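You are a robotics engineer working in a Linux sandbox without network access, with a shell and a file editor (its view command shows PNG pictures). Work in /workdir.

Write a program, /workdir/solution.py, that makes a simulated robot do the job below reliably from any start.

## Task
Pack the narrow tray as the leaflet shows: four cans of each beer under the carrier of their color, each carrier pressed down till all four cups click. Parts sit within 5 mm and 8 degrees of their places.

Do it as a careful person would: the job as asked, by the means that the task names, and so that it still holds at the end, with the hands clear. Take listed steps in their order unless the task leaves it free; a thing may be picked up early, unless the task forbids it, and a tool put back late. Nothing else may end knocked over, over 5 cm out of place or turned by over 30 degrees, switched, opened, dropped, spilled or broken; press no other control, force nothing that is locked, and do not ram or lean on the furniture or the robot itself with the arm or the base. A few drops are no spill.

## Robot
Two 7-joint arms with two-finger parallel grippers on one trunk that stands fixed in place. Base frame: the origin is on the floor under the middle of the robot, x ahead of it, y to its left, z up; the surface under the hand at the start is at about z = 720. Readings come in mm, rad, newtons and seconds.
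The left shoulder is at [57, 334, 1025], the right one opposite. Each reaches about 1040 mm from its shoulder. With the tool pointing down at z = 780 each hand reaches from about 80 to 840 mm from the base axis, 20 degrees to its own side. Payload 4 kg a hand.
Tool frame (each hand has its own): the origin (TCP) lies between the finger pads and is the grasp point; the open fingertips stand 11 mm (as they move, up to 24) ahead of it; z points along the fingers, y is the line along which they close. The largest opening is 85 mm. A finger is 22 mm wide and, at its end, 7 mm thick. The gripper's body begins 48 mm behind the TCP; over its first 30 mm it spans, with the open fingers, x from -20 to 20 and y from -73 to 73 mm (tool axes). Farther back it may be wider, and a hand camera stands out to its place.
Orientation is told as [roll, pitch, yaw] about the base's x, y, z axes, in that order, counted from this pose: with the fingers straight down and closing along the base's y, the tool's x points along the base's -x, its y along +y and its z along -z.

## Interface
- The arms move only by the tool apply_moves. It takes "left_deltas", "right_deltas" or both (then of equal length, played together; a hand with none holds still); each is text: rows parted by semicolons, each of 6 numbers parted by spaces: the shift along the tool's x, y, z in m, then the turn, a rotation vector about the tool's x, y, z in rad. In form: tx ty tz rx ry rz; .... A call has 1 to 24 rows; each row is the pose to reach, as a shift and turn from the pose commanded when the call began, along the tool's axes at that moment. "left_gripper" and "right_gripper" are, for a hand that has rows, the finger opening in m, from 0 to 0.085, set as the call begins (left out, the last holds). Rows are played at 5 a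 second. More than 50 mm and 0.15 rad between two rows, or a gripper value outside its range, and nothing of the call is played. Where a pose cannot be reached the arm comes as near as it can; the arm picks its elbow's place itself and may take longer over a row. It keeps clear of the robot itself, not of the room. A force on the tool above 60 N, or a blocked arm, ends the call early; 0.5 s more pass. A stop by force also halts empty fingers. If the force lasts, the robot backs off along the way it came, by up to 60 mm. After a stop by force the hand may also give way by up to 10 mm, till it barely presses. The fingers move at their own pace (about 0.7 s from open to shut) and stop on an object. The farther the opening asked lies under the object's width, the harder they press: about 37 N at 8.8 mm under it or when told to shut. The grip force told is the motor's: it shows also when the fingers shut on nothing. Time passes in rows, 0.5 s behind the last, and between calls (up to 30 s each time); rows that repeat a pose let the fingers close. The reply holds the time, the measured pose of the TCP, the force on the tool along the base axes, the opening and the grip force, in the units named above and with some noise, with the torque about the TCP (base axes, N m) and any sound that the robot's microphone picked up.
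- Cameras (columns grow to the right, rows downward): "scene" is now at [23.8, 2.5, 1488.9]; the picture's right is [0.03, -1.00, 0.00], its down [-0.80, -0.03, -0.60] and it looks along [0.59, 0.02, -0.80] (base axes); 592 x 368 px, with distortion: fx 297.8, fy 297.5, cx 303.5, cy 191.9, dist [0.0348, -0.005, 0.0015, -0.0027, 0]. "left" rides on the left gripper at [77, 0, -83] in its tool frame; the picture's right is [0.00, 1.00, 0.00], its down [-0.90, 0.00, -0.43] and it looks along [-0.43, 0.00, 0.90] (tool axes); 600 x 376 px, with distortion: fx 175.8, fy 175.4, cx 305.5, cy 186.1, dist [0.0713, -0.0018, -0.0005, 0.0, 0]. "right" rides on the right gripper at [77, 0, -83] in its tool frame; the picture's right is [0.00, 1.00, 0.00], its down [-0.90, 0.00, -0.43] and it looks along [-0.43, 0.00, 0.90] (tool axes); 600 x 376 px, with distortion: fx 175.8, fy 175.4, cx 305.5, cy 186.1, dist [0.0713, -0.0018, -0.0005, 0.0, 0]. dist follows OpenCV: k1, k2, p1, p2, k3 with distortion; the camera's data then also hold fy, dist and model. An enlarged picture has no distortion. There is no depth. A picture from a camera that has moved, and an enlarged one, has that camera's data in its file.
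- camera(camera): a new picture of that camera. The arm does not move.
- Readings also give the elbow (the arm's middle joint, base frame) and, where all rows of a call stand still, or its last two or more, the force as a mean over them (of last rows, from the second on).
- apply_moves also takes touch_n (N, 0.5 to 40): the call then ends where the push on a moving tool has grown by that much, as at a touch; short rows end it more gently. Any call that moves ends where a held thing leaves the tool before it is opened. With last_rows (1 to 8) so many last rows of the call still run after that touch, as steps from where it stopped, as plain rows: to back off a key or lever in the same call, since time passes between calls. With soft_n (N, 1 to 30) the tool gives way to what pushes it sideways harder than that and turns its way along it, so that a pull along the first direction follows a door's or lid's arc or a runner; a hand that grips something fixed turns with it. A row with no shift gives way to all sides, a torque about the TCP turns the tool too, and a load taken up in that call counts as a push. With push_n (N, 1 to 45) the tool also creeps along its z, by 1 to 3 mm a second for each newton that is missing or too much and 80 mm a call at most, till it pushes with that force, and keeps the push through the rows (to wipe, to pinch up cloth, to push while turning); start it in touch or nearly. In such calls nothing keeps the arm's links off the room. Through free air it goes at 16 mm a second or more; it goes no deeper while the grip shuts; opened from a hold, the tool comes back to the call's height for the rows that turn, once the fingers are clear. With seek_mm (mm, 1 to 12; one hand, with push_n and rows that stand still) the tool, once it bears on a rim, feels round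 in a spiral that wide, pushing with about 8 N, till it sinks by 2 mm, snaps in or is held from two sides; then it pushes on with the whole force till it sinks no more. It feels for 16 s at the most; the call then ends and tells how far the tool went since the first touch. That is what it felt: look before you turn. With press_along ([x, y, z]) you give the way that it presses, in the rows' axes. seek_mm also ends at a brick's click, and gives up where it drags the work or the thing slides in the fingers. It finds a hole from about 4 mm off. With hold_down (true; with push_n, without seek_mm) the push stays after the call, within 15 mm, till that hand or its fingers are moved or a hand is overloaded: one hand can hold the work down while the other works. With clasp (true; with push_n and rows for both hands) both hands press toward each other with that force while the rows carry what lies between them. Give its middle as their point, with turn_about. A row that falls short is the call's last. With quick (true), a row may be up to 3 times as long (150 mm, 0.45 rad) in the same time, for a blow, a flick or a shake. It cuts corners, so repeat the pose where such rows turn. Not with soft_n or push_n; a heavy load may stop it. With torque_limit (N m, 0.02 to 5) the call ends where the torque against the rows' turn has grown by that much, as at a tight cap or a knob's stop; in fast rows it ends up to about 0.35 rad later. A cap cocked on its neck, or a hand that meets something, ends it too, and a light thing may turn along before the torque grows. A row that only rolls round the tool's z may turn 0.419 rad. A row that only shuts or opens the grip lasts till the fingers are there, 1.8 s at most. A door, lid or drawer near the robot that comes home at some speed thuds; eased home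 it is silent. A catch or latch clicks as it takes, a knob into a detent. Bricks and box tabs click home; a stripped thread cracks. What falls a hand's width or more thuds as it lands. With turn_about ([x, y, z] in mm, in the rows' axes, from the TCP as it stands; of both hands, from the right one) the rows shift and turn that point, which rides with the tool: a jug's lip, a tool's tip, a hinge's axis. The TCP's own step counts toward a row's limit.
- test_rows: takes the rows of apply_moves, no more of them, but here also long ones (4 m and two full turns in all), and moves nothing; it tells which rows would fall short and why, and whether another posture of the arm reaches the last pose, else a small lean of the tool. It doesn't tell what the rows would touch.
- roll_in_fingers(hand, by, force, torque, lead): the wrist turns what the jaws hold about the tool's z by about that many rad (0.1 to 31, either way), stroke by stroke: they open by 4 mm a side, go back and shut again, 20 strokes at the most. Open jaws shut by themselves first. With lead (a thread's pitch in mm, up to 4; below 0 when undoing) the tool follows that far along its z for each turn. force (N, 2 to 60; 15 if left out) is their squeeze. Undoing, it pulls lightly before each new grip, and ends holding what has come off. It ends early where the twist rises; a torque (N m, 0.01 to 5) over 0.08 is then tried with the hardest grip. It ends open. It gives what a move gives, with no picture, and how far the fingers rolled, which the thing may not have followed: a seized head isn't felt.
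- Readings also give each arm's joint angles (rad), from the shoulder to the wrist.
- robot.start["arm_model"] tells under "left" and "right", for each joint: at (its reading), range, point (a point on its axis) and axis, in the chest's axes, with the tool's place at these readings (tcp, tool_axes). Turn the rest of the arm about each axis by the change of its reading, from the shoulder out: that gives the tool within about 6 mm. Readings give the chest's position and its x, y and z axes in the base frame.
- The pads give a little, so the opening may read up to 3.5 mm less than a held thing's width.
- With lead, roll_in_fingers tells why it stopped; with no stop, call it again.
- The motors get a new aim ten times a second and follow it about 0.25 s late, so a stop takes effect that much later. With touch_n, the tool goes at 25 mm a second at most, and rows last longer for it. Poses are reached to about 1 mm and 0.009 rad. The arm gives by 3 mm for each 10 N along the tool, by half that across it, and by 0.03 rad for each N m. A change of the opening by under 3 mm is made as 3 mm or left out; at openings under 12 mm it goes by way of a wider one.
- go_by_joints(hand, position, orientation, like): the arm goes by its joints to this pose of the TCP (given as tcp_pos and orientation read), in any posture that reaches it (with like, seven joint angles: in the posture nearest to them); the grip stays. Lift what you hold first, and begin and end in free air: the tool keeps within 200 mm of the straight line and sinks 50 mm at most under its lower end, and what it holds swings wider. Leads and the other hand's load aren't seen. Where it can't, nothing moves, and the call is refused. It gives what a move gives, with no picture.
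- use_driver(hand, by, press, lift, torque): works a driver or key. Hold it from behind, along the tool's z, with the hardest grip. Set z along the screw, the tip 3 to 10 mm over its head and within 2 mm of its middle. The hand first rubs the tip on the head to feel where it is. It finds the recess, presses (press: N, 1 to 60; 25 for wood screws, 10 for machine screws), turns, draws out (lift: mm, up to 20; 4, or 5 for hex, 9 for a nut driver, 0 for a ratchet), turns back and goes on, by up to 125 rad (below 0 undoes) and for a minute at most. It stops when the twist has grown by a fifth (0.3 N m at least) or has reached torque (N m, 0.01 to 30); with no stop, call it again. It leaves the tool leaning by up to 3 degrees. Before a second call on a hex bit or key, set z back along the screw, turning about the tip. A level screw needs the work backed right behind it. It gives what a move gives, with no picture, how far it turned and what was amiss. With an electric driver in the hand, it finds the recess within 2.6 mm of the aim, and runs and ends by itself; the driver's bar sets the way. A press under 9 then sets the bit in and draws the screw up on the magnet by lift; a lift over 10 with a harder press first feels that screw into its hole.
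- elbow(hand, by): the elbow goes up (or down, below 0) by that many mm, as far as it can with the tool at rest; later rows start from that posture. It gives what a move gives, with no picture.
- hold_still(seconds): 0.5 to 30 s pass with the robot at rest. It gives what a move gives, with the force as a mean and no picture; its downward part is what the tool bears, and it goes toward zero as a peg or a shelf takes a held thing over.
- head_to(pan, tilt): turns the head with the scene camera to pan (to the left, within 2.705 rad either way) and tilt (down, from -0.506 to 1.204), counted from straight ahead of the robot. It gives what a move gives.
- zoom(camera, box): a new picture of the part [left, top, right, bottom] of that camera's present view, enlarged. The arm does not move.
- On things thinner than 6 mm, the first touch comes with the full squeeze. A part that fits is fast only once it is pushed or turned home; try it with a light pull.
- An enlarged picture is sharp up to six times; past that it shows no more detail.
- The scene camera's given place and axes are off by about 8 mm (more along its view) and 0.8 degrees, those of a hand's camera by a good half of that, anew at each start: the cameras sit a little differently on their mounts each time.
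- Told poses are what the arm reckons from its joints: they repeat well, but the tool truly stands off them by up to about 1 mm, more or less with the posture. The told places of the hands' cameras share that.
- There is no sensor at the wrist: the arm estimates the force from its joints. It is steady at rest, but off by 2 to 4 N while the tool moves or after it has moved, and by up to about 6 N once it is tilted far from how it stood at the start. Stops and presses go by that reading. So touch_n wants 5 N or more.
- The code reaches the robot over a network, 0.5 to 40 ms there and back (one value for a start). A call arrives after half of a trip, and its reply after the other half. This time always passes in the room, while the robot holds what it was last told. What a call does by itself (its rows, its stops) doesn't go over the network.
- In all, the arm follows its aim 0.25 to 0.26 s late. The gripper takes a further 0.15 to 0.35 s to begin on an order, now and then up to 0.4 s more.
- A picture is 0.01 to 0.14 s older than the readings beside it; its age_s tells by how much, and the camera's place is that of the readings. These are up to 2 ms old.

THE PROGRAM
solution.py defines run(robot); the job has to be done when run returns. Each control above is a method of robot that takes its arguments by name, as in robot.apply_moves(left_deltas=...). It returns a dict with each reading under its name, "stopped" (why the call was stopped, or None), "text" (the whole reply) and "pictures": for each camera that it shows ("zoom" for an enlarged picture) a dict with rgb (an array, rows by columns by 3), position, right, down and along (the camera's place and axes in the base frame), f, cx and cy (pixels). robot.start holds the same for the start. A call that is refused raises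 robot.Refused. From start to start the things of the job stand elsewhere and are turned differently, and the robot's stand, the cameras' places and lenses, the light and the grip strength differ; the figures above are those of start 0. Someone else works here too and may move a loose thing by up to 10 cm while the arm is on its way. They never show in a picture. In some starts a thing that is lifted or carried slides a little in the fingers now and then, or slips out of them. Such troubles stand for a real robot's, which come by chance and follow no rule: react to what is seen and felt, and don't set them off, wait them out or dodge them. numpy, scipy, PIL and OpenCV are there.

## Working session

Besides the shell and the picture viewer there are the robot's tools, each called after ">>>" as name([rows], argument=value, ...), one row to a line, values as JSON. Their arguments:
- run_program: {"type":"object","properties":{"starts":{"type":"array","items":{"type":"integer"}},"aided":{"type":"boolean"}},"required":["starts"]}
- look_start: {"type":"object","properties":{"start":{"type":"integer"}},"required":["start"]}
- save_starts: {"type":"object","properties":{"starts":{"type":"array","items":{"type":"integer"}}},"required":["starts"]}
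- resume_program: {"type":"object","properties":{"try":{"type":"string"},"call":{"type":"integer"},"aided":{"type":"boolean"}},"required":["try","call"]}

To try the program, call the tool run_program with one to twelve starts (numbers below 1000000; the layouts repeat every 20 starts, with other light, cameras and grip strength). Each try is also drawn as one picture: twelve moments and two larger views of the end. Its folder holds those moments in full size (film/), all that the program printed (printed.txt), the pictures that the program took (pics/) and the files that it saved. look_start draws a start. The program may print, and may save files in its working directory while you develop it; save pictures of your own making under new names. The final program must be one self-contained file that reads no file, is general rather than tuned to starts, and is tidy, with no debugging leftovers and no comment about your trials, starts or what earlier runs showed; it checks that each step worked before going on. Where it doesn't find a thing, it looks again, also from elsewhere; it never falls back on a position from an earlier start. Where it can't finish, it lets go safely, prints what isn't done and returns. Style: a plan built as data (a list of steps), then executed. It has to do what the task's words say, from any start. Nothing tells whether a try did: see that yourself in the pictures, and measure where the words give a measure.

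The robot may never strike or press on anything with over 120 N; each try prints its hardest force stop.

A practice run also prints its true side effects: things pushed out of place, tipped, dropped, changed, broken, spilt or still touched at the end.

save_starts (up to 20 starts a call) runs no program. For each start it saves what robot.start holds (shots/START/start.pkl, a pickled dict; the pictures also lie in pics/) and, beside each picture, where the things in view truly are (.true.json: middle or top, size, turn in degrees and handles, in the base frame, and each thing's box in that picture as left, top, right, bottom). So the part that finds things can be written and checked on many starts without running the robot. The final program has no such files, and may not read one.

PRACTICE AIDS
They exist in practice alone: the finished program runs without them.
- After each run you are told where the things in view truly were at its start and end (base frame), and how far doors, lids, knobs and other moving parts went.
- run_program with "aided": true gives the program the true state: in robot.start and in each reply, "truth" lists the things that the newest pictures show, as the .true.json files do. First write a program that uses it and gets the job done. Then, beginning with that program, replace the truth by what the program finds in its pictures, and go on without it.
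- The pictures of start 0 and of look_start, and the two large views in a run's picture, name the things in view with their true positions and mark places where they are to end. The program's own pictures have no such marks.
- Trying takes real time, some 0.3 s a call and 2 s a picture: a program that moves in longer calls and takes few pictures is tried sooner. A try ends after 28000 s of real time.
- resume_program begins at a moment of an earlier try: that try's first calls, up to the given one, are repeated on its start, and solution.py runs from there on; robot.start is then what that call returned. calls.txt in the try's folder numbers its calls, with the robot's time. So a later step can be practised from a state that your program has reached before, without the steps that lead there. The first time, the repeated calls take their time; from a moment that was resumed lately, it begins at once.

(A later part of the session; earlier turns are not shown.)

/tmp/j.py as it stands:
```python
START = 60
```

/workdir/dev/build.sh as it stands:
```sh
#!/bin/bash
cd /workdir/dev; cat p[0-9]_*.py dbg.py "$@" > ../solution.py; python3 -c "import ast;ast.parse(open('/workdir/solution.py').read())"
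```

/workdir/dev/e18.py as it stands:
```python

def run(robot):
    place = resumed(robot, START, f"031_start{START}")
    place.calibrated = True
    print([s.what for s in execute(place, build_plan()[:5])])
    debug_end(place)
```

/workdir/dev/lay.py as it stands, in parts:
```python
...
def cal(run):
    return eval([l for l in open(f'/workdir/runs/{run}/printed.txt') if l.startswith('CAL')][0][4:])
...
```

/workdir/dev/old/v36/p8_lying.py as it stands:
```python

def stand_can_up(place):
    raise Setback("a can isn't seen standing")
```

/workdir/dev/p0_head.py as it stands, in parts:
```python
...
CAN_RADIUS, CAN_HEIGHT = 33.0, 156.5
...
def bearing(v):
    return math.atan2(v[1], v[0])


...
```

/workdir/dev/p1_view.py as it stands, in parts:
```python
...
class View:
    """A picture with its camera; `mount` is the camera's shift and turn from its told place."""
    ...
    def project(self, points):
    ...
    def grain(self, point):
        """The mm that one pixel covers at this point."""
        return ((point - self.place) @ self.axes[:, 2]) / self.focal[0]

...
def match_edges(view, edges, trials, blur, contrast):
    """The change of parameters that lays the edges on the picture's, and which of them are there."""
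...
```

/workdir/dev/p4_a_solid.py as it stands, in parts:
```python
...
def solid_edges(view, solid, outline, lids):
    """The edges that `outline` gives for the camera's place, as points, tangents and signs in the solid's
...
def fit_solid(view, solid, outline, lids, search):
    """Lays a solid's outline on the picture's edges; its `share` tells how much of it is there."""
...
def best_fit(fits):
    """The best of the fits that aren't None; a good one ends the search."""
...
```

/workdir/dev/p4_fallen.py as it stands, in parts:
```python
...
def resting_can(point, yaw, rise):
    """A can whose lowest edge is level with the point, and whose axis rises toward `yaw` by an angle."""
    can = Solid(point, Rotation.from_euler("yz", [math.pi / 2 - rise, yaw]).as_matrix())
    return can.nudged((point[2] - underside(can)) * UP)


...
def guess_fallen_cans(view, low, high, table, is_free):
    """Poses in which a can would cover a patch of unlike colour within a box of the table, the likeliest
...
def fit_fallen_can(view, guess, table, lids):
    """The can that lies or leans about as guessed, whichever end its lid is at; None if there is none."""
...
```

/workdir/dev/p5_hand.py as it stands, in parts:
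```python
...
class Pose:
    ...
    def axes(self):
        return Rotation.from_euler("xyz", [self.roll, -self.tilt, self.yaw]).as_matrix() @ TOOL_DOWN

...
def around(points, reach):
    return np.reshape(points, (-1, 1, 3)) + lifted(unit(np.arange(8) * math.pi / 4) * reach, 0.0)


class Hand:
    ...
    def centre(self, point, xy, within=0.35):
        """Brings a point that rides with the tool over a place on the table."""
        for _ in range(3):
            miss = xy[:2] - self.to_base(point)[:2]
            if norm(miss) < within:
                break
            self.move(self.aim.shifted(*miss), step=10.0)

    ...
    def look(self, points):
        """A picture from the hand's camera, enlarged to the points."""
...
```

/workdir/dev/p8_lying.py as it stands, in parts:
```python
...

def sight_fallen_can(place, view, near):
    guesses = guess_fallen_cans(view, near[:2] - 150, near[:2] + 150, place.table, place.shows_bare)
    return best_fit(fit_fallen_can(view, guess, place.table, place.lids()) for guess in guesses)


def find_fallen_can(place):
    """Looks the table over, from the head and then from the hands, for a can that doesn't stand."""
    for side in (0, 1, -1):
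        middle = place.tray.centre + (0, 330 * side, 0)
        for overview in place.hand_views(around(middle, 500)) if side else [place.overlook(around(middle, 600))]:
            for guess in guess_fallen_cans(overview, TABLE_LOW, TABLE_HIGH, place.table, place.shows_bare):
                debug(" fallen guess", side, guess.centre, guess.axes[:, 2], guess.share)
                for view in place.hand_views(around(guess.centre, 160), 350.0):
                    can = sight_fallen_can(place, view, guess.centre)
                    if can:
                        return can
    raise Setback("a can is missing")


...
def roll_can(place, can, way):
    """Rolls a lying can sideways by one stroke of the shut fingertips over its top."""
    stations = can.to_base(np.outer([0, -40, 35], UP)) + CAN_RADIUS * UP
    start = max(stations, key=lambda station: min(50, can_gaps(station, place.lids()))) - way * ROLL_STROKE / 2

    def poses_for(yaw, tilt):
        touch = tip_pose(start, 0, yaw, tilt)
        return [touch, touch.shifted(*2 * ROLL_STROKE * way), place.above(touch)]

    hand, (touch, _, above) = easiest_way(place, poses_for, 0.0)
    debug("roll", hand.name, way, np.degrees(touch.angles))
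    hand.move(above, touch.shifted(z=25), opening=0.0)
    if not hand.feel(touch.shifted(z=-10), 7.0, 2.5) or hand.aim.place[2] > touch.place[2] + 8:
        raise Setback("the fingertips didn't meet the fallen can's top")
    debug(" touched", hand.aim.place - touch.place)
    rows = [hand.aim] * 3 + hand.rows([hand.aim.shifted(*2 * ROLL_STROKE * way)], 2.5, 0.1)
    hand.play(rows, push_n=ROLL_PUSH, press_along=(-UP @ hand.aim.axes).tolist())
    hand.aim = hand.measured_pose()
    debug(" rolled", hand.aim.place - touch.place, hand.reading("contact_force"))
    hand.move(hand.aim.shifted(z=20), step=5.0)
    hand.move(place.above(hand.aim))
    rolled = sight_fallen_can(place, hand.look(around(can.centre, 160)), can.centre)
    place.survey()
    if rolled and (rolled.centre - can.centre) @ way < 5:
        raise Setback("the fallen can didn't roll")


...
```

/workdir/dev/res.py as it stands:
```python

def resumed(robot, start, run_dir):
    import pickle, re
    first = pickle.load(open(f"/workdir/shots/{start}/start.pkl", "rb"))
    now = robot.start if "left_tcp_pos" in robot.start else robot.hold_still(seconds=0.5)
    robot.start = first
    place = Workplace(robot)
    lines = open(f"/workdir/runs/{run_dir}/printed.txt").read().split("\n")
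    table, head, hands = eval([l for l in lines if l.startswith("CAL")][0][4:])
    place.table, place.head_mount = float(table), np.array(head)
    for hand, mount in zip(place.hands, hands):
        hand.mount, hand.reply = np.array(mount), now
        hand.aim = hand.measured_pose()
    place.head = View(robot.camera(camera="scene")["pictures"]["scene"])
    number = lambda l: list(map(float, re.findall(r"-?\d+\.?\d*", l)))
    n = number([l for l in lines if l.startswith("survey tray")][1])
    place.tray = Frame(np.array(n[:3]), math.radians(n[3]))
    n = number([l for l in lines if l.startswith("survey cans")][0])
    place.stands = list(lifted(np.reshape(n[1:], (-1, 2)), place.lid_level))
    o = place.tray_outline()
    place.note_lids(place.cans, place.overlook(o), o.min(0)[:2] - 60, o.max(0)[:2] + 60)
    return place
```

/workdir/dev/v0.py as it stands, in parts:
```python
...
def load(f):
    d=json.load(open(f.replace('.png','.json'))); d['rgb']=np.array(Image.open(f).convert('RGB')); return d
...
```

```bash
cd /workdir/dev; cat p4_a_solid.py p4_fallen.py; sed -n 1,183p p1_view.py; ls ../runs/042_start60/pics | head -80 | tr '\n' ' '
```

```text
# ---------------------------------------------------------------- things that may lean

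@dataclass
class Solid:
    """A carrier or a can in any pose; the last of the `axes` points to its top."""
    centre: np.ndarray
    axes: np.ndarray
    share: float = 0.0
    colour: str = ""

    @property
    def yaw(self):
        return bearing(self.axes[:2, 0] + [self.axes[1, 1], -self.axes[0, 1]])

    @property
    def lean(self):
        return math.acos(np.clip(self.axes[2, 2], -1, 1))

    def to_base(self, points):
        return self.centre + points @ self.axes.T

    def to_own(self, points):
        return (points - self.centre) @ self.axes

    def nudged(self, shift=0.0, turn=0.0):
        return replace(self, centre=self.centre + shift, axes=Rotation.from_rotvec(turn + 0 * UP).as_matrix() @ self.axes)


def level_solid(centre, yaw):
    return Solid(np.array(centre, float), np.eye(3)).nudged(turn=yaw * UP)


def solid_edges(view, solid, outline, lids):
    """The edges that `outline` gives for the camera's place, as points, tangents and signs in the solid's
    own axes. The parameters are shifts along x, y and the line of sight, and three turns."""
    own, tangents, signs = (np.concatenate(part) for part in zip(*outline(solid.to_own(view.place))))
    points = solid.to_base(own)
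    rays = points - view.place

    def apparent(motion):
        return motion[..., :2] - motion[..., 2:] * rays[:, :2] / rays[:, 2:]

    normals = turned(apparent(tangents @ solid.axes.T), -math.pi / 2)
    normals /= norm(normals)[:, None] + 1e-9
    motions = [*np.eye(3)[:2], (view.place - solid.centre) / 70]
    motions += [np.cross(axis, points - solid.centre) / 50 for axis in np.eye(3)]
    design = np.stack([(apparent(motion) * normals).sum(1) for motion in motions], 1)
    return Edges(points, normals, signs, design, view.sees(points, lids))


def fit_solid(view, solid, outline, lids, search):
    """Lays a solid's outline on the picture's edges; its `share` tells how much of it is there."""
    blur, step = max(0.6, 0.9 * view.grain(solid.centre)), max(1.0, search / 5)
    coarse = trial_grid((search, step), (search, step), (3, 1.5), (0, 1), (0, 1), (search, step))
    for trials in (coarse, *[trial_grid(*[(size, size)] * 6) for size in (2.0, 1.5, 1.0)], np.zeros((1, 6))):
        edges = solid_edges(view, solid, outline, lids)
        change, found = match_edges(view, edges, trials, blur, 0.015)
        solid = solid.nudged([*change[:2], 0] + (view.place - solid.centre) * change[2] / 70, change[3:] / 50)
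        solid.share = found.sum() / max(edges.visible.sum(), 80)
        if solid.share < 0.25:
            break
    return solid


def best_fit(fits):
    """The best of the fits that aren't None; a good one ends the search."""
    best = None
    for fit in filter(None, fits):
        best = fit if not best or fit.share > best.share else best
        if best.share > 0.75:
            break
    return best


# ---------------------------------------------------------------- fallen cans

CAN_PROFILE = np.array([[24.5, 0], [31.6, 6.8], [CAN_RADIUS, 9.5], [CAN_RADIUS, 140.7], [26, 153.6],
                        [27, CAN_HEIGHT]]) - [0, CAN_HEIGHT / 2]
CAN_HULL = np.concatenate([lifted(r * unit(np.arange(16) * math.pi / 8), h) for r, h in CAN_PROFILE])


def can_outline(eye):
    """A can's contour, and the circles at its two ends and at those of its printed sleeve."""
    facing, arcs = bearing(eye), [math.pi * (eye[2] < CAN_PROFILE[0, 1])]
    for (r, h), (next_r, next_h) in zip(CAN_PROFILE, CAN_PROFILE[1:]):
        cosine = (r + (eye[2] - h) * (next_r - r) / (next_h - h)) / max(norm(eye[:2]), 1e-6)
        arcs.append(math.acos(np.clip(cosine, -1, 1)))
        for way in unit(facing + np.array([-1, 1]) * arcs[-1])[:2 * (abs(cosine) < 1)]:
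            ends = lifted(way * [[r], [next_r]], np.array([h, next_h]))
            points = np.linspace(*ends, int(norm(ends[1] - ends[0]) / 2.5) + 2)[1:-1]
            yield points, np.tile(ends[1] - ends[0], (len(points), 1)), np.zeros(len(points))
    rim = math.pi if eye[2] > CAN_PROFILE[-1, 1] else min(arcs[5], arcs[4] + 0.2)
    for (r, h), arc in zip(CAN_PROFILE[[0, 1, 4, 5]], (max(arcs[:2]), max(arcs[1:3]), arcs[4], rim)):
        ways = lifted(unit(facing + np.arange(-arc, arc, 2.5 / r)), 0.0)
        yield r * ways + h * UP, np.cross(UP, ways), np.zeros(len(ways))


def underside(can):
    return can.to_base(CAN_HULL)[:, 2].min()


def resting_can(point, yaw, rise):
    """A can whose lowest edge is level with the point, and whose axis rises toward `yaw` by an angle."""
    can = Solid(point, Rotation.from_euler("yz", [math.pi / 2 - rise, yaw]).as_matrix())
    return can.nudged((point[2] - underside(can)) * UP)


def unlike_table(colours, valid):
    """From -1 for the hue of the table and the tray to 1 for hues far from it; 0 where nothing is known."""
    hues = np.log(colours + 8) @ [[1, -1], [0, 2], [-1, -1]]
    return (np.clip((norm(hues - np.median(hues[valid], 0)) - 0.38) / 0.12, -1, 1) * valid).astype(np.float32)


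def guess_fallen_cans(view, low, high, table, is_free):
    """Poses in which a can would cover a patch of unlike colour within a box of the table, the likeliest
    first. `is_free` tells which points the view shows with no known thing before or behind them."""
    step, reach = 4.0, 45
    grid = level_grid(low, high, step, table + CAN_RADIUS)
    valid = is_free(view, grid.reshape(-1, 3)).reshape(grid.shape[:2])
    if valid.sum() < 500:
        return []
    unlike, middle = unlike_table(view.colours(grid), valid), grid[valid].mean(0)
    poses = [resting_can(lifted(middle, table), yaw, rise) for rise in (0.0, 0.3, 0.6, 0.95)
             for yaw in np.arange(0, 2 * math.pi if rise else math.pi, math.pi / 18)]
    best, which = np.zeros(valid.shape), np.zeros(valid.shape, int)
    for index, pose in enumerate(poses):
        cells = (view.at_height(pose.to_base(CAN_HULL), middle[2]) - middle)[:, 1::-1] / step + reach
        shape = cv2.fillConvexPoly(np.zeros((2 * reach + 1,) * 2, np.float32), cv2.convexHull(np.rint(cells).astype(int)), 1)
        inside = cv2.filter2D(unlike, -1, shape, borderType=cv2.BORDER_CONSTANT)
        beside = cv2.filter2D(unlike.clip(0), -1, cv2.dilate(shape, np.ones((7, 7))) - shape, borderType=cv2.BORDER_CONSTANT)
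        score = (inside - beside) / 700 - 0.1 * abs(pose.axes[2, 2])
        best, which = np.maximum(best, score), np.where(score > best, index, which)
    return [replace(poses[which[at]].nudged(grid[at] - middle), share=best[at]) for at in peaks(best, 21, 0.1, 3)]


def fit_fallen_can(view, guess, table, lids):
    """The can that lies or leans about as guessed, whichever end its lid is at; None if there is none."""
    def best(starts):
        fits = (fit_solid(view, start, can_outline, lids, 10.0) for start in starts)
        return max((fit for fit in fits if underside(fit) > table - 5), key=lambda fit: fit.share, default=None)

    yaw, starts = bearing(guess.axes[:, 2]), []
    rests = (0, 0.0), (0, 0.3), (0, -0.3), (0, 0.6), (0, 0.95), (45, 0.0)
    for (height, rise), flip, aside in itertools.product(rests, (0, math.pi), (0, -11, 11)):
        start = resting_can(lifted(guess.centre, table + height), yaw + flip, rise)
        shifted = guess.centre + lifted(aside * unit(yaw + math.pi / 2), 0.0)
        starts.append(replace(start, centre=view.at_height(shifted, start.centre[2])))
    can = best(starts)
    can = can and best([can, replace(can, axes=can.axes * [1, -1, -1])])
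    debug("  fallen fit", can and (can.centre, can.axes[:, 2], can.share))
    return can if can and can.share > 0.7 else None

# ---------------------------------------------------------------- pictures

class View:
    """A picture with its camera; `mount` is the camera's shift and turn from its told place."""

    def __init__(self, picture, mount=np.zeros(6)):
        self.rgb = np.asarray(picture["rgb"], np.float32)
        self.size = np.array(self.rgb.shape[1::-1])
        self.told_place = np.array(picture["position"], float)
        self.told_axes = Rotation.from_matrix(
            np.array([picture["right"], picture["down"], picture["along"]], float).T).as_matrix()
        self.focal = np.array([picture["f"], picture.get("fy", picture["f"])], float)
        self.centre = np.array([picture["cx"], picture["cy"]], float)
        self.dist = np.array(picture.get("dist", np.zeros(5)), float)
        self.gripper = None
        self.remount(mount)

    def remount(self, mount):
        self.place = self.told_place + self.told_axes @ mount[:3]
        self.axes = self.told_axes @ Rotation.from_rotvec(mount[3:]).as_matrix()

    def project(self, points):
        local = (np.asarray(points, float) - self.place) @ self.axes
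        depth = np.maximum(local[..., 2], 1e-3)
        x, y = np.clip(local[..., 0] / depth, -3, 3), np.clip(local[..., 1] / depth, -3, 3)
        k1, k2, p1, p2, k3 = self.dist
        r = x * x + y * y
        gain = 1 + r * (k1 + r * (k2 + r * k3))
        bent = np.stack([x * gain + 2 * p1 * x * y + p2 * (r + 2 * x * x),
                         y * gain + p1 * (r + 2 * y * y) + 2 * p2 * x * y], -1)
        return np.where(r[..., None] < 6, bent * self.focal + self.centre, -1e4)

    def shows(self, points, border=2):
        pixels = self.project(points)
        return np.all((pixels >= border) & (pixels <= self.size - 1 - border), -1)

    def sees(self, points, lids=()):
        """Which points are in the picture, hidden neither by the cans under these lids nor by the
        camera's own gripper."""
        clear, rays = self.shows(points, 4), self.place - points
        for lid in lids:
            ends = np.clip((lid[2] - np.array([[CAN_HEIGHT], [0]]) - points[:, 2]) / rays[:, 2], 0, 1)
            along = ((lid - points)[:, :2] * rays[:, :2]).sum(1) / np.maximum(norm(rays[:, :2]) ** 2, 1e-6)
            nearest = points + np.clip(along, *ends)[:, None] * rays
            clear &= (norm((nearest - lid)[:, :2]) > CAN_RADIUS + 1.5) | (points[:, 2] > lid[2] - 10)
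        if self.gripper:
            place, axes, boxes = self.gripper
            starts, rays = (points - place) @ axes, rays @ axes + 1e-9
            for box in boxes:
                cuts = (box[:, None] + np.array([-3, 3])[:, None, None] - starts) / rays
                clear &= np.maximum(cuts.min(0).max(1), 0) > np.minimum(cuts.max(0).min(1), 1)
        return clear

    def colours(self, points):
        pixels = self.project(points).astype(np.float32)
        grid = pixels.reshape(-1, pixels.shape[-2], 2)
        found = cv2.remap(self.rgb, grid, None, cv2.INTER_CUBIC, borderMode=cv2.BORDER_REPLICATE)
        return np.clip(found, 0, 255).reshape(pixels.shape[:-1] + (3,))

    def grain(self, point):
        """The mm that one pixel covers at this point."""
        return ((point - self.place) @ self.axes[:, 2]) / self.focal[0]

    def at_height(self, point, z):
        """The point at height z that lies on the same line of sight."""
        return self.place + (point - self.place) * (z - self.place[2]) / (point[..., 2:] - self.place[2])


def level_grid(low, high, step, z):
    xs, ys = np.arange(low[0], high[0], step), np.arange(low[1], high[1], step)
    return lifted(np.stack(np.meshgrid(xs, ys, indexing="ij"), -1), z)


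def peaks(score, spacing, least, most):
    found = np.argwhere((score == ndimage.maximum_filter(score, spacing)) & (score > least))
    return sorted(map(tuple, found), key=lambda at: -score[at])[:most]


def crest(profiles):
    """For each row the place of its highest value, to a fraction of a sample, and that value."""
    rows = np.arange(len(profiles))
    at = np.clip(profiles.argmax(1), 1, profiles.shape[1] - 2)
    left, mid, right = profiles[rows, at - 1], profiles[rows, at], profiles[rows, at + 1]
    bend = np.minimum(left - 2 * mid + right, -1e-9)
    return at + np.clip(0.5 * (left - right) / bend, -1, 1), mid


def robust_solve(design, values, weights, scale):
    """Weighted least squares that drops outliers; gives the solution and the residuals."""
    trust = weights
    for width in (3.0, 2.0, 1.5, 1.0, 1.0, 1.0):
        root = np.sqrt(trust)
        solution = np.linalg.lstsq(design * root[:, None], values * root, rcond=None)[0]
        residuals = values - design @ solution
        trust = weights / (1 + (residuals / (width * scale)) ** 2) ** 2
    return solution, residuals


def circle_votes(image, valid, step, radii):
    """How well the edges round each pixel line up with circles of these radii (1 at best)."""
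    smooth = cv2.GaussianBlur(np.log(image + 12), (0, 0), 0.8)
    down, across = cv2.Sobel(smooth, cv2.CV_32F, 0, 1), cv2.Sobel(smooth, cv2.CV_32F, 1, 0)
    power = (down ** 2 + across ** 2).sum(-1) + 0.15
    stretch = (down ** 2 - across ** 2).sum(-1) / power * valid
    shear = (2 * down * across).sum(-1) / power * valid
    reach = int(radii[1] / step) + 1
    i, j = np.mgrid[-reach:reach + 1, -reach:reach + 1]
    ring = (np.hypot(i, j) * step >= radii[0]) & (np.hypot(i, j) * step <= radii[1])
    ring, twice = ring / ring.sum(), 2 * np.arctan2(j, i)
    return (cv2.filter2D(stretch, -1, ring * np.cos(twice), borderType=cv2.BORDER_CONSTANT)
            + cv2.filter2D(shear, -1, ring * np.sin(twice), borderType=cv2.BORDER_CONSTANT))


def warmth(rgb):
    return math.log((rgb[0] + 4) / (rgb[2] + 4))


def colour_name(rgb, least_orange):
    return "orange" if warmth(rgb) > least_orange else "blue" if warmth(rgb) < -0.25 else "white"


def trial_grid(*axes):
    """All combinations of the (reach, step) ranges, one row each."""
    ranges = [np.arange(-int(reach / step), int(reach / step) + 1) * step for reach, step in axes]
    return np.stack(np.meshgrid(*ranges), -1).reshape(-1, len(axes))


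@dataclass
class Edges:
    """Points on a model's level edges. Along `normals` it gets brighter (sign 1), darker (-1) or
    just changes (0); `design` tells how far each point moves that way with each parameter."""
    points: np.ndarray
    normals: np.ndarray
    signs: np.ndarray
    design: np.ndarray
    visible: np.ndarray


def match_edges(view, edges, trials, blur, contrast):
    """The change of parameters that lays the edges on the picture's, and which of them are there."""
    points, normals, signs, design = (part[edges.visible] for part in
                                      (edges.points, edges.normals, edges.signs, edges.design))
    found = np.zeros(len(edges.points), bool)
    if len(points) < 20:
        return np.zeros(design.shape[1]), found
    expected, step = trials @ design.T, blur / 3
    count = int((np.abs(expected).max() + 5 * blur) / step)
    offsets = np.arange(-count, count + 1) * step
    samples = points[:, None] + lifted(normals, 0.0)[:, None] * offsets[None, :, None]
    colours = view.colours(samples)
    slope = ndimage.gaussian_filter1d(colours, 3, axis=1, order=1) * 3
    response = np.where(signs[:, None] == 0, np.sqrt((slope ** 2).mean(-1)), slope.mean(-1) * signs[:, None])
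    level = ndimage.gaussian_filter1d(colours.mean(-1), 6, axis=1) + 12
    inside = view.shows(samples, 4)
    strongest = ndimage.maximum_filter1d(np.abs(response), 15, axis=1) + 1e-6
    vote = np.tanh(strongest / level / (2 * contrast)) * response / strongest * inside
    rows = np.arange(len(points))
    columns = np.rint(expected / step).astype(int) + count
    change = trials[vote[rows, columns].sum(1).argmax()]
    for _ in range(2):
        middle = np.clip(np.rint(design @ change / step).astype(int) + count, 5, 2 * count - 5)
        at, strength = crest(response[rows[:, None], middle[:, None] + np.arange(-5, 6)])
        weights = np.clip(strength / level[rows, middle] / (2 * contrast), 0, 1)
        weights *= inside[rows, middle] & (np.abs(at - 5) < 4.5)
        misses = (middle + at - 5 - count) * step - design @ change
        more, residuals = robust_solve(np.r_[design, 0.3 * np.eye(len(change))], np.r_[misses, 0 * change],
                                       np.r_[weights, np.ones(len(change))], 0.8 * blur)
        change = change + more
    found[edges.visible] = (np.abs(residuals[:len(points)]) < 0.8 * blur) & (weights > 0.5)
    return change, found


def joined(parts):
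    return Edges(*(np.concatenate([getattr(part, name) for part in parts])
                   for name in ("points", "normals", "signs", "design", "visible")))


def rigid_design(points, normals, centre, arm):
    """Edge motion for a shift in x, a shift in y and a turn that moves a point at `arm` by 1 mm."""
    levers = (points - centre)[:, :2] / arm
    return np.c_[normals, levers[:, 0] * normals[:, 1] - levers[:, 1] * normals[:, 0]]

211_scene.json 211_scene.png 212_scene.json 212_scene.png 213_zoom.json 213_zoom.png 218_zoom.json 218_zoom.png 219_zoom.json 219_zoom.png 220_zoom.json 220_zoom.png 221_zoom.json 221_zoom.png 222_zoom.json 222_zoom.png 223_zoom.json 223_zoom.png 224_zoom.json 224_zoom.png 225_zoom.json 225_zoom.png 226_zoom.json 226_zoom.png 227_zoom.json 227_zoom.png 231_zoom.json 231_zoom.png 246_zoom.json 246_zoom.png 247_zoom.json 247_zoom.png 248_zoom.json 248_zoom.png 249_zoom.json 249_zoom.png 250_zoom.json 250_zoom.png 251_zoom.json 251_zoom.png 252_zoom.json 252_zoom.png 253_zoom.json 253_zoom.png 254_zoom.json 254_zoom.png 256_zoom.json 256_zoom.png 259_zoom.json 259_zoom.png 265_zoom.json 265_zoom.png 270_zoom.json 270_zoom.png 276_zoom.json 276_zoom.png 281_zoom.json 281_zoom.png 286_zoom.json 286_zoom.png 287_zoom.json 287_zoom.png 289_zoom.json 289_zoom.png 310_zoom.json 310_zoom.png 311_zoom.json 311_zoom.png 312_zoom.json 312_zoom.png 313_zoom.json 313_zoom.png 314_zoom.json 314_zoom.png 315_zoom.json 315_zoom.png 316_zoom.json 316_zoom.png 317_zoom.json 317_zoom.png 
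```

```bash
cd /workdir/runs/042_start60; sed -n '228,345p' calls.txt | cut -c1-90 | grep -n -v "apply_moves\|test_rows" | head -70; cat ../../dev/base.py ../../dev/lay.py; cat /workdir/mont.py
```

```text
4:231 231.6 s zoom
9:236 239.5 s zoom
14:241 246.0 s zoom
19:246 255.2 s zoom
23:250 261.3 s zoom
24:251 261.3 s zoom
26:253 266.8 s zoom
45:272 293.0 s zoom
46:273 293.4 s zoom
47:274 293.6 s zoom
48:275 293.8 s zoom
49:276 293.9 s zoom
50:277 294.2 s zoom
51:278 294.6 s zoom
52:279 294.8 s zoom
53:280 295.1 s zoom
54:281 295.4 s zoom
57:284 299.5 s zoom
62:289 306.8 s zoom
67:294 314.0 s zoom
72:299 319.8 s zoom
77:304 328.7 s zoom
82:309 335.9 s zoom
85:312 340.3 s zoom
86:313 340.7 s zoom
87:314 340.8 s zoom
88:315 341.0 s zoom
89:316 341.2 s zoom
90:317 341.5 s zoom
91:318 341.8 s zoom
92:319 342.0 s zoom
93:320 342.3 s zoom
94:321 342.6 s zoom
97:324 346.8 s zoom
102:329 354.1 s zoom
107:334 361.5 s zoom
112:339 367.1 s zoom
117:344 375.9 s zoom
import glob,os
_d=os.path.dirname(os.path.abspath('base.py'))
for _f in sorted(glob.glob('/workdir/dev/p[0-9]_*.py')): exec(compile(open(_f).read(),_f,'exec'))
from v0 import load, tile
import time,pickle,json
np.set_printoptions(precision=2,suppress=True,linewidth=200)
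def top(v,low,high,step,z): return np.ascontiguousarray(v.colours(level_grid(low,high,step,z)).astype(np.uint8)[::-1,::-1])
def tri(views,pix):
    A=np.zeros((3,3));b=np.zeros(3)
    for v,p in zip(views,pix):
        q=cv2.undistortPoints(np.array([[p]],float),np.array([[v.focal[0],0,v.centre[0]],[0,v.focal[1],v.centre[1]],[0,0,1]]),v.dist).ravel()
        d=v.axes@np.r_[q,1]; d/=norm(d); M=np.eye(3)-np.outer(d,d); A+=M; b+=M@v.place
    return np.linalg.solve(A,b)
def debug(*a): print(*[round(float(x), 3) if isinstance(x, (float, np.floating)) else x for x in a])
class Fake:
    def __init__(s,i=0): s.start=pickle.load(open(f'/workdir/shots/{i}/start.pkl','rb'))
RUNS={0:'019_start20',1:'020_start1',2:'019_start22',3:'020_start3',4:'019_start24',5:'020_start5',6:'020_start6',7:'020_start7'}
def layout(i):
    t=open(f'/workdir/runs/{RUNS[i]}/printed.txt').read().split('\n')
    L=eval([l for l in t if l.startswith('LAYOUT')][0][7:]); C=eval([l for l in t if l.startswith('CAL')][0][4:])
    v=View(load(sorted(glob.glob(f'/workdir/runs/{RUNS[i]}/pics/*_scene.png'))[-1]),np.array(C[1]))
    return L,C,v
def cal(run):
    return eval([l for l in open(f'/workdir/runs/{run}/printed.txt') if l.startswith('CAL')][0][4:])
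def head_views(run):
    C=cal(run)
    for f in sorted(glob.glob(f'/workdir/runs/{run}/pics/*_zoom.png')):
        if json.load(open(f.replace('.png','.json')))['position'][2]>1400: yield f,View(load(f),np.array(C[1]))
import sys
from PIL import Image
out=sys.argv[1]; n=int(sys.argv[2]); sc=float(sys.argv[3]); fs=sys.argv[4:]
ims=[Image.open(f).convert('RGB') for f in fs]
ims=[m.resize((int(m.width*sc),int(m.height*sc)),Image.LANCZOS) for m in ims]
w=max(m.width for m in ims);h=max(m.height for m in ims)
W=Image.new('RGB',(w*n,h*((len(ims)+n-1)//n)))
for i,m in enumerate(ims): W.paste(m,((i%n)*w,(i//n)*h))
W.save(out)
```

```bash
cd /workdir/runs/042_start60; ls pics/*.png | sed -n 24,75p | tr '\n' ' '; python3 /workdir/mont.py /tmp/m.png 2 1.0 pics/254_zoom.png pics/256_zoom.png pics/259_zoom.png pics/265_zoom.png  pics/270_zoom.png pics/276_zoom.png pics/281_zoom.png pics/286_zoom.png
```

```text
pics/256_zoom.png pics/259_zoom.png pics/265_zoom.png pics/270_zoom.png pics/276_zoom.png pics/281_zoom.png pics/286_zoom.png pics/287_zoom.png pics/289_zoom.png pics/310_zoom.png pics/311_zoom.png pics/312_zoom.png pics/313_zoom.png pics/314_zoom.png pics/315_zoom.png pics/316_zoom.png pics/317_zoom.png pics/318_zoom.png pics/319_zoom.png pics/322_zoom.png pics/327_zoom.png pics/333_zoom.png pics/338_zoom.png pics/344_zoom.png pics/349_zoom.png pics/352_zoom.png pics/353_zoom.png pics/354_zoom.png pics/355_zoom.png pics/356_zoom.png pics/357_zoom.png pics/358_zoom.png pics/359_zoom.png pics/360_zoom.png pics/361_zoom.png pics/365_zoom.png pics/370_zoom.png pics/375_zoom.png pics/381_zoom.png pics/386_zoom.png pics/391_zoom.png pics/395_zoom.png pics/396_zoom.png pics/397_zoom.png pics/398_zoom.png pics/399_zoom.png pics/400_zoom.png pics/401_zoom.png pics/402_zoom.png pics/403_zoom.png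 pics/404_zoom.png pics/407_zoom.png 
```

View /tmp/m.png

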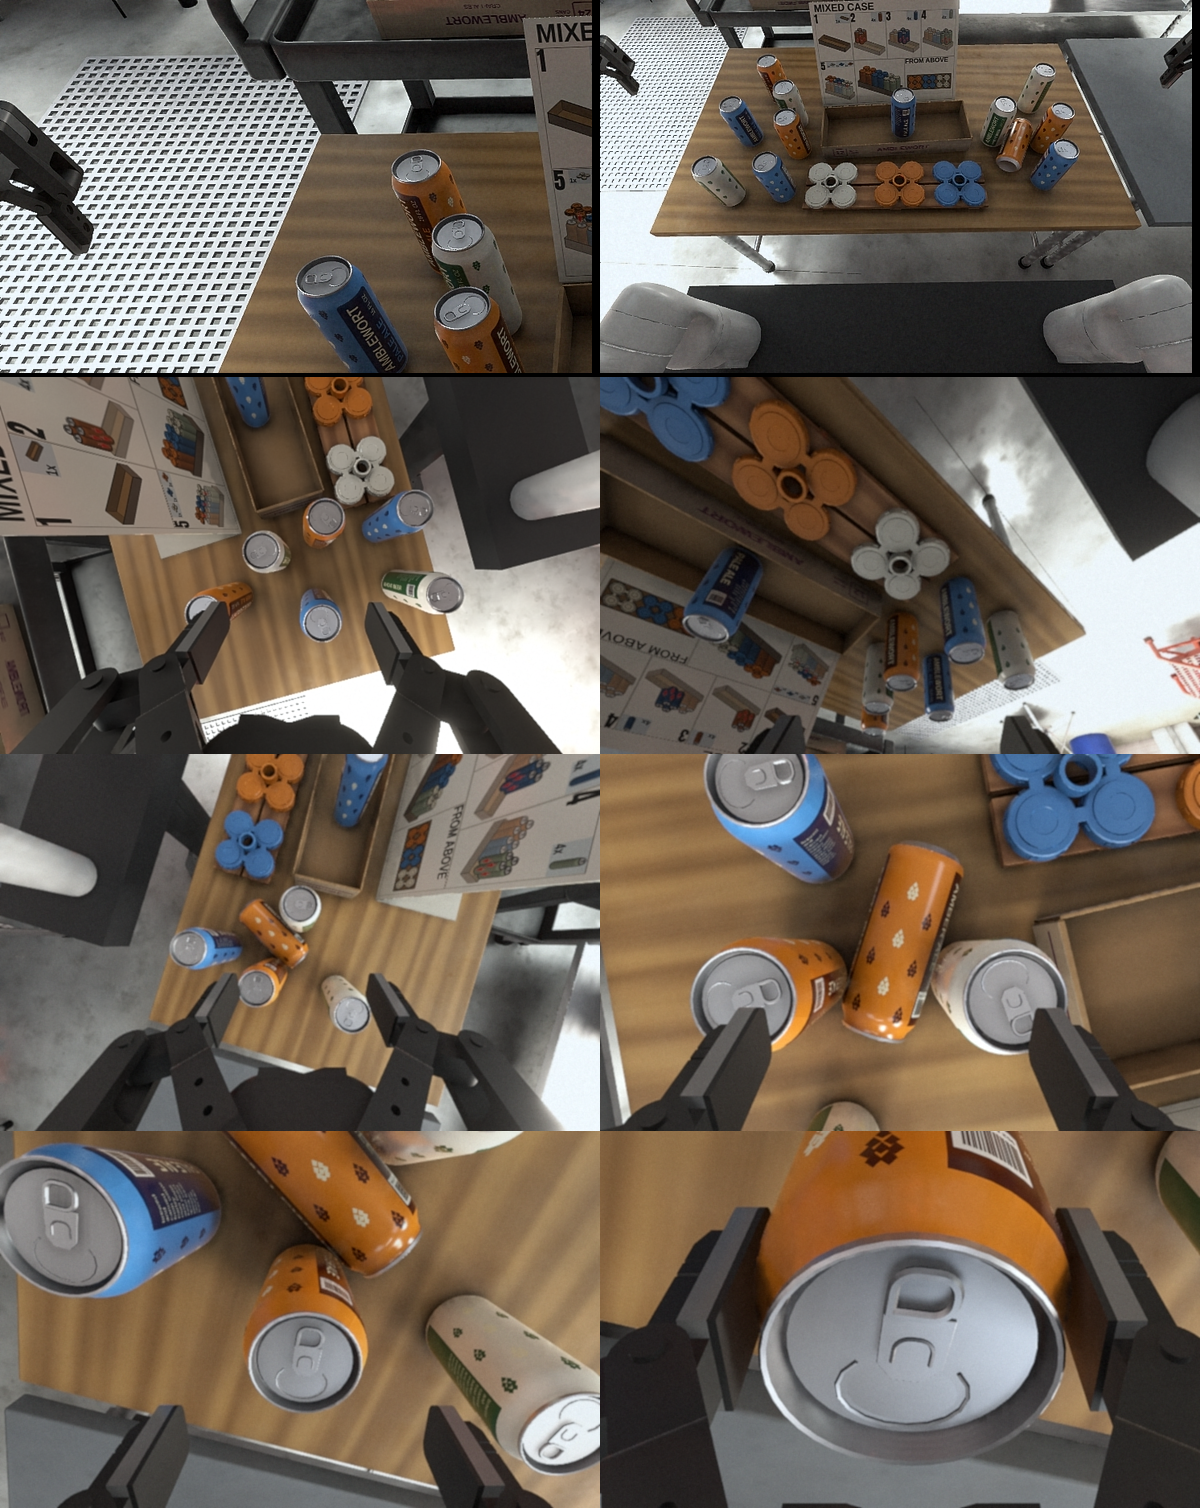

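```bash
cd /workdir/dev; cat > t46.py <<'E'
exec(open('base.py').read()); exec(open('lay.py').read())
C=cal('031_start60')
lids=[np.r_[p,C[0]+CAN_HEIGHT] for p in ([679,-285],[421,-383],[560,-272],[682,-406])]
out=[]
for n in (349,391):
    v=View(load(f'/workdir/runs/042_start60/pics/{n}_zoom.png'),np.array(C[2][1]))
    g=resting_can(np.array([514,-320,C[0]]),bearing([-0.87,0.5]),0)
    best=None
    for flip in (0,math.pi):
        s=resting_can(np.array([516,-323,C[0]]),bearing([0.89,-0.46])+flip,0)
        f=fit_solid(v,s,can_outline,lids,10.0); print(n,flip,f.centre,f.axes[:,2],f.share)
        e=solid_edges(v,f,can_outline,lids); ch,found=match_edges(v,e,np.zeros((1,6)),max(0.6,0.9*v.grain(f.centre)),0.015)
        im=cv2.resize(v.rgb.astype(np.uint8),None,fx=2,fy=2,interpolation=cv2.INTER_CUBIC)
        for p,vis,fo in zip(v.project(e.points),e.visible,found):
            cv2.circle(im,tuple(int(x) for x in p*2+0.5),1,(0,255,0) if fo else (255,0,255) if vis else (0,0,255),-1)
        c=(v.project(f.centre)*2).astype(int); out.append(im[max(c[1]-300,0):c[1]+300,max(c[0]-300,0):c[0]+300])
H=max(o.shape[0] for o in out);W=np.zeros((2*H,1200,3),np.uint8)
for i,o in enumerate(out): W[(i//2)*H:(i//2)*H+o.shape[0],(i%2)*600:(i%2)*600+o.shape[1]]=o
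cv2.imwrite('/tmp/m.png',W[...,::-1])
E
python3 t46.py
```

```text
349 0 [ 512.96 -319.74  757.97] [ 0.9  -0.43  0.01] 0.6489795918367347
349 3.141592653589793 [ 501.55 -311.87  767.05] [-0.89  0.46 -0.01] 0.5339366515837104
391 0 [ 512.76 -319.48  758.53] [ 0.9  -0.43  0.02] 0.6816326530612244
391 3.141592653589793 [ 499.91 -310.42  768.77] [-0.88  0.47 -0.01] 0.579185520361991
```

View /tmp/m.png

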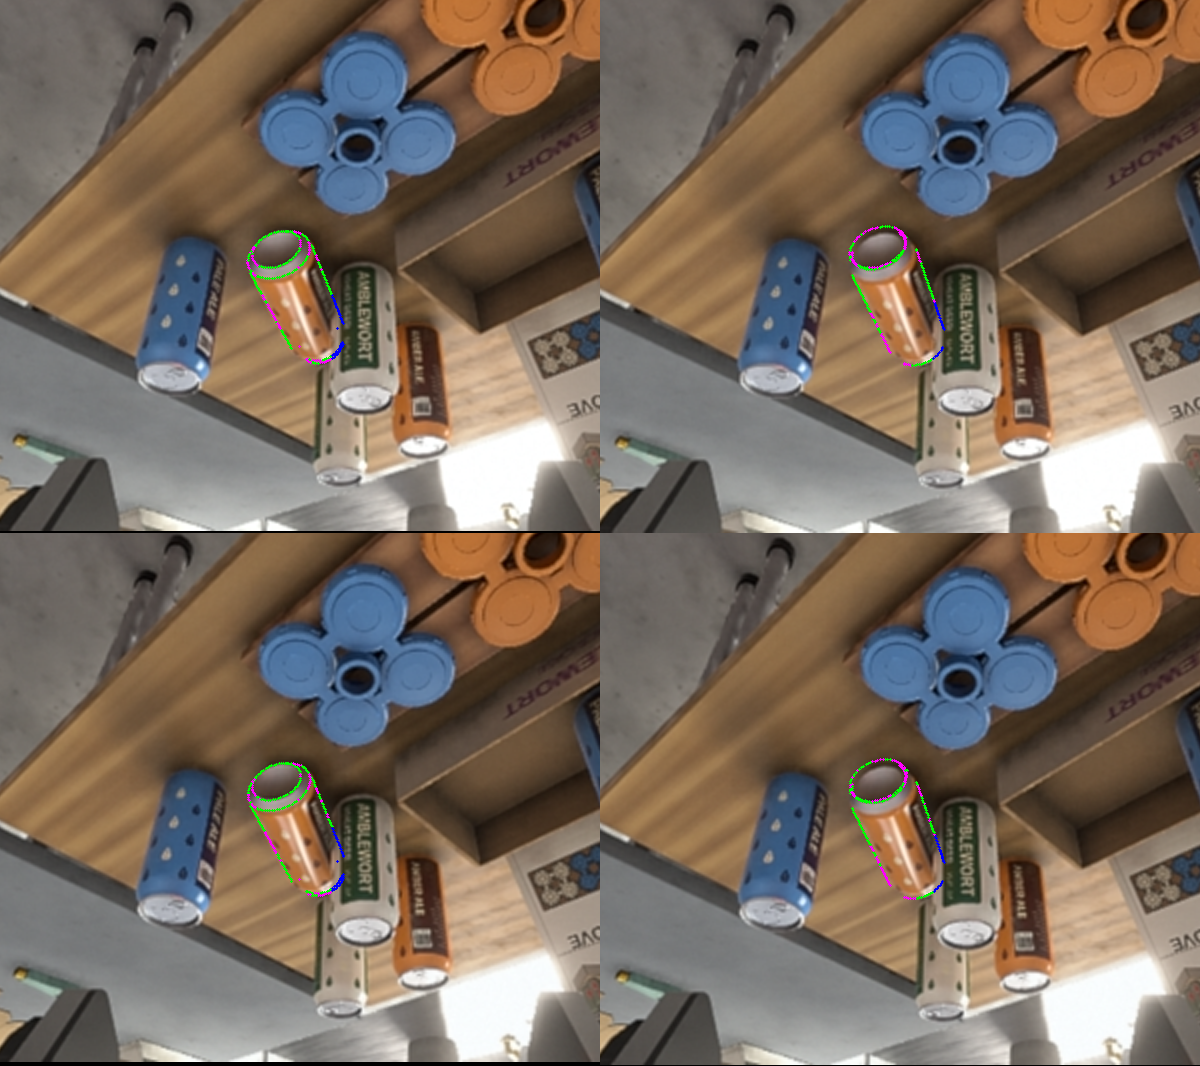

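```bash
cd /workdir/dev; python3 - <<'E'
import re
s=open('p8_lying.py').read()
s=s.replace('''def sight_fallen_can(place, view, near):
    guesses = guess_fallen_cans(view, near[:2] - 150, near[:2] + 150, place.table, place.shows_bare)
    return best_fit(fit_fallen_can(view, guess, place.table, place.lids()) for guess in guesses)
''','''def sight_fallen_can(place, view, known):
    guesses = guess_fallen_cans(view, known.centre[:2] - 150, known.centre[:2] + 150, place.table, place.shows_bare)
    return best_fit(fit_fallen_can(view, guess, place.table, place.lids()) for guess in (*guesses, known))
''')
s=s.replace("sight_fallen_can(place, view, guess.centre)","sight_fallen_can(place, view, guess)")
s=s.replace("hand.look(around(can.centre, 160)), can.centre)","hand.look(around(can.centre, 160)), can)")
open('p8_lying.py','w').write(s)
E
./build.sh res.py /tmp/j.py e18.py; grep -n "zoom" ../runs/042_start60/calls.txt | sed -n '18,60p' | tr '\n' ';'
```

```text
48:48 34.6 s zoom;51:51 36.4 s zoom;54:54 38.1 s zoom;58:58 42.8 s zoom;59:59 43.0 s zoom;60:60 43.3 s zoom;61:61 43.5 s zoom;62:62 43.8 s zoom;63:63 44.0 s zoom;64:64 44.2 s zoom;65:65 44.4 s zoom;66:66 44.7 s zoom;79:79 67.0 s zoom;82:82 70.2 s zoom;85:85 72.5 s zoom;86:86 72.9 s zoom;87:87 73.0 s zoom;88:88 73.1 s zoom;89:89 73.3 s zoom;90:90 73.6 s zoom;91:91 73.8 s zoom;92:92 74.0 s zoom;93:93 74.2 s zoom;106:106 100.0 s zoom;109:109 102.4 s zoom;112:112 106.1 s zoom;113:113 106.4 s zoom;114:114 108.3 s zoom;115:115 109.2 s zoom;116:116 109.5 s zoom;117:117 109.6 s zoom;118:118 109.8 s zoom;119:119 109.9 s zoom;120:120 110.2 s zoom;121:121 110.5 s zoom;122:122 110.6 s zoom;123:123 110.8 s zoom;136:136 132.3 s zoom;139:139 134.7 s zoom;142:142 137.1 s zoom;143:143 137.5 s zoom;144:144 139.2 s zoom;145:145 140.1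 s zoom;
```

>>> resume_program(try="042_start60", call=272)

```text
start 60: the program ran to its end; ended at 576 s after 223 calls; force stops 0; side effects: none; picture: runs/043_start60/film.png
truly, at the start (base frame, mm): 
truly, at the end (base frame, mm): 
oat64(0.8326848249027238))
Setback while trying to have all twelve cans standing: no way is found to move the can
survey tray [580.76   8.02 779.3 ] 3.028 0.824
  packed b[-23.5  10.6]
survey cans 11 o[527. 281.] b[397. 303.] b[572. 429.] o[735. 371.] w[630. 305.] w[388. 435.] o[ 679. -285.] b[ 421. -383.] w[ 682. -406.] w[ 560. -272.]
 fallen guess -1 [ 518.  -324.   753.1] [-0.87  0.5   0.  ] 0.337
  fallen fit (array([ 516.05, -323.11,  753.32]), array([ 0.88, -0.47,  0.01]), np.float64(0.6554621848739496))
  fallen fit (array([ 516.06, -323.1 ,  753.31]), array([ 0.88, -0.47,  0.01]), np.float64(0.6596638655462185))
  fallen fit (array([ 517.45, -326.43,  751.94]), array([ 0.89, -0.46,  0.01]), np.float64(0.8527131782945736))
Setback while trying to have all twelve cans standing: no way is found to move the can
survey tray [580.76   8.04 779.3 ] 3.03 0.794
  packed b[-23.5  10.6]
survey cans 11 o[527. 281.] b[397. 303.] b[572. 429.] w[630. 305.] o[735. 371.] w[388. 435.] o[ 679. -285.] b[ 421. -383.] w[ 682. -406.] w[ 560. -272.]
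 fallen guess -1 [ 518.  -324.   753.1] [-0.87  0.5   0.  ] 0.339
  fallen fit (array([ 516.38, -323.54,  753.62]), array([ 0.89, -0.46,  0.01]), np.float64(0.6033755274261603))
  fallen fit (array([ 516.38, -323.54,  753.63]), array([ 0.89, -0.46,  0.01]), np.float64(0.6033755274261603))
  fallen fit (array([ 517.64, -326.1 ,  752.02]), array([ 0.89, -0.46,  0.01]), np.float64(0.83984375))
Setback while trying to have all twelve cans standing: no way is found to move the can
survey tray [580.76   8.05 779.3 ] 3.03 0.804
  packed b[-23.5  10.5]
survey cans 11 o[527. 281.] b[397. 303.] b[572. 429.] w[630. 305.] o[735. 371.] w[388. 435.] o[ 679. -285.] b[ 421. -383.] w[ 682. -406.] w[ 560. -272.]
 fallen guess -1 [ 518.  -324.   753.1] [-0.87  0.5   0.  ] 0.344
  fallen fit (array([ 516.65, -323.42,  753.82]), array([ 0.89, -0.46,  0.01]), np.float64(0.652542372881356))
  fallen fit (array([ 516.66, -323.41,  753.82]), array([ 0.89, -0.46,  0.01]), np.float64(0.6567796610169492))
  fallen fit (array([ 517.32, -326.2 ,  751.86]), array([ 0.89, -0.46,  0.01]), np.float64(0.8287937743190662))
Setback while trying to have all twelve cans standing: no way is found to move the can
survey tray [580.76   8.08 779.3 ] 3.028 0.775
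  packed b[-23.5  10.5]
survey cans 11 o[527. 281.] b[397. 303.] b[572. 429.] w[630. 305.] o[735. 371.] w[388. 435.] o[ 679. -285.] b[ 421. -383.] w[ 682. -406.] w[ 560. -272.]
['have all twelve cans standing']
```

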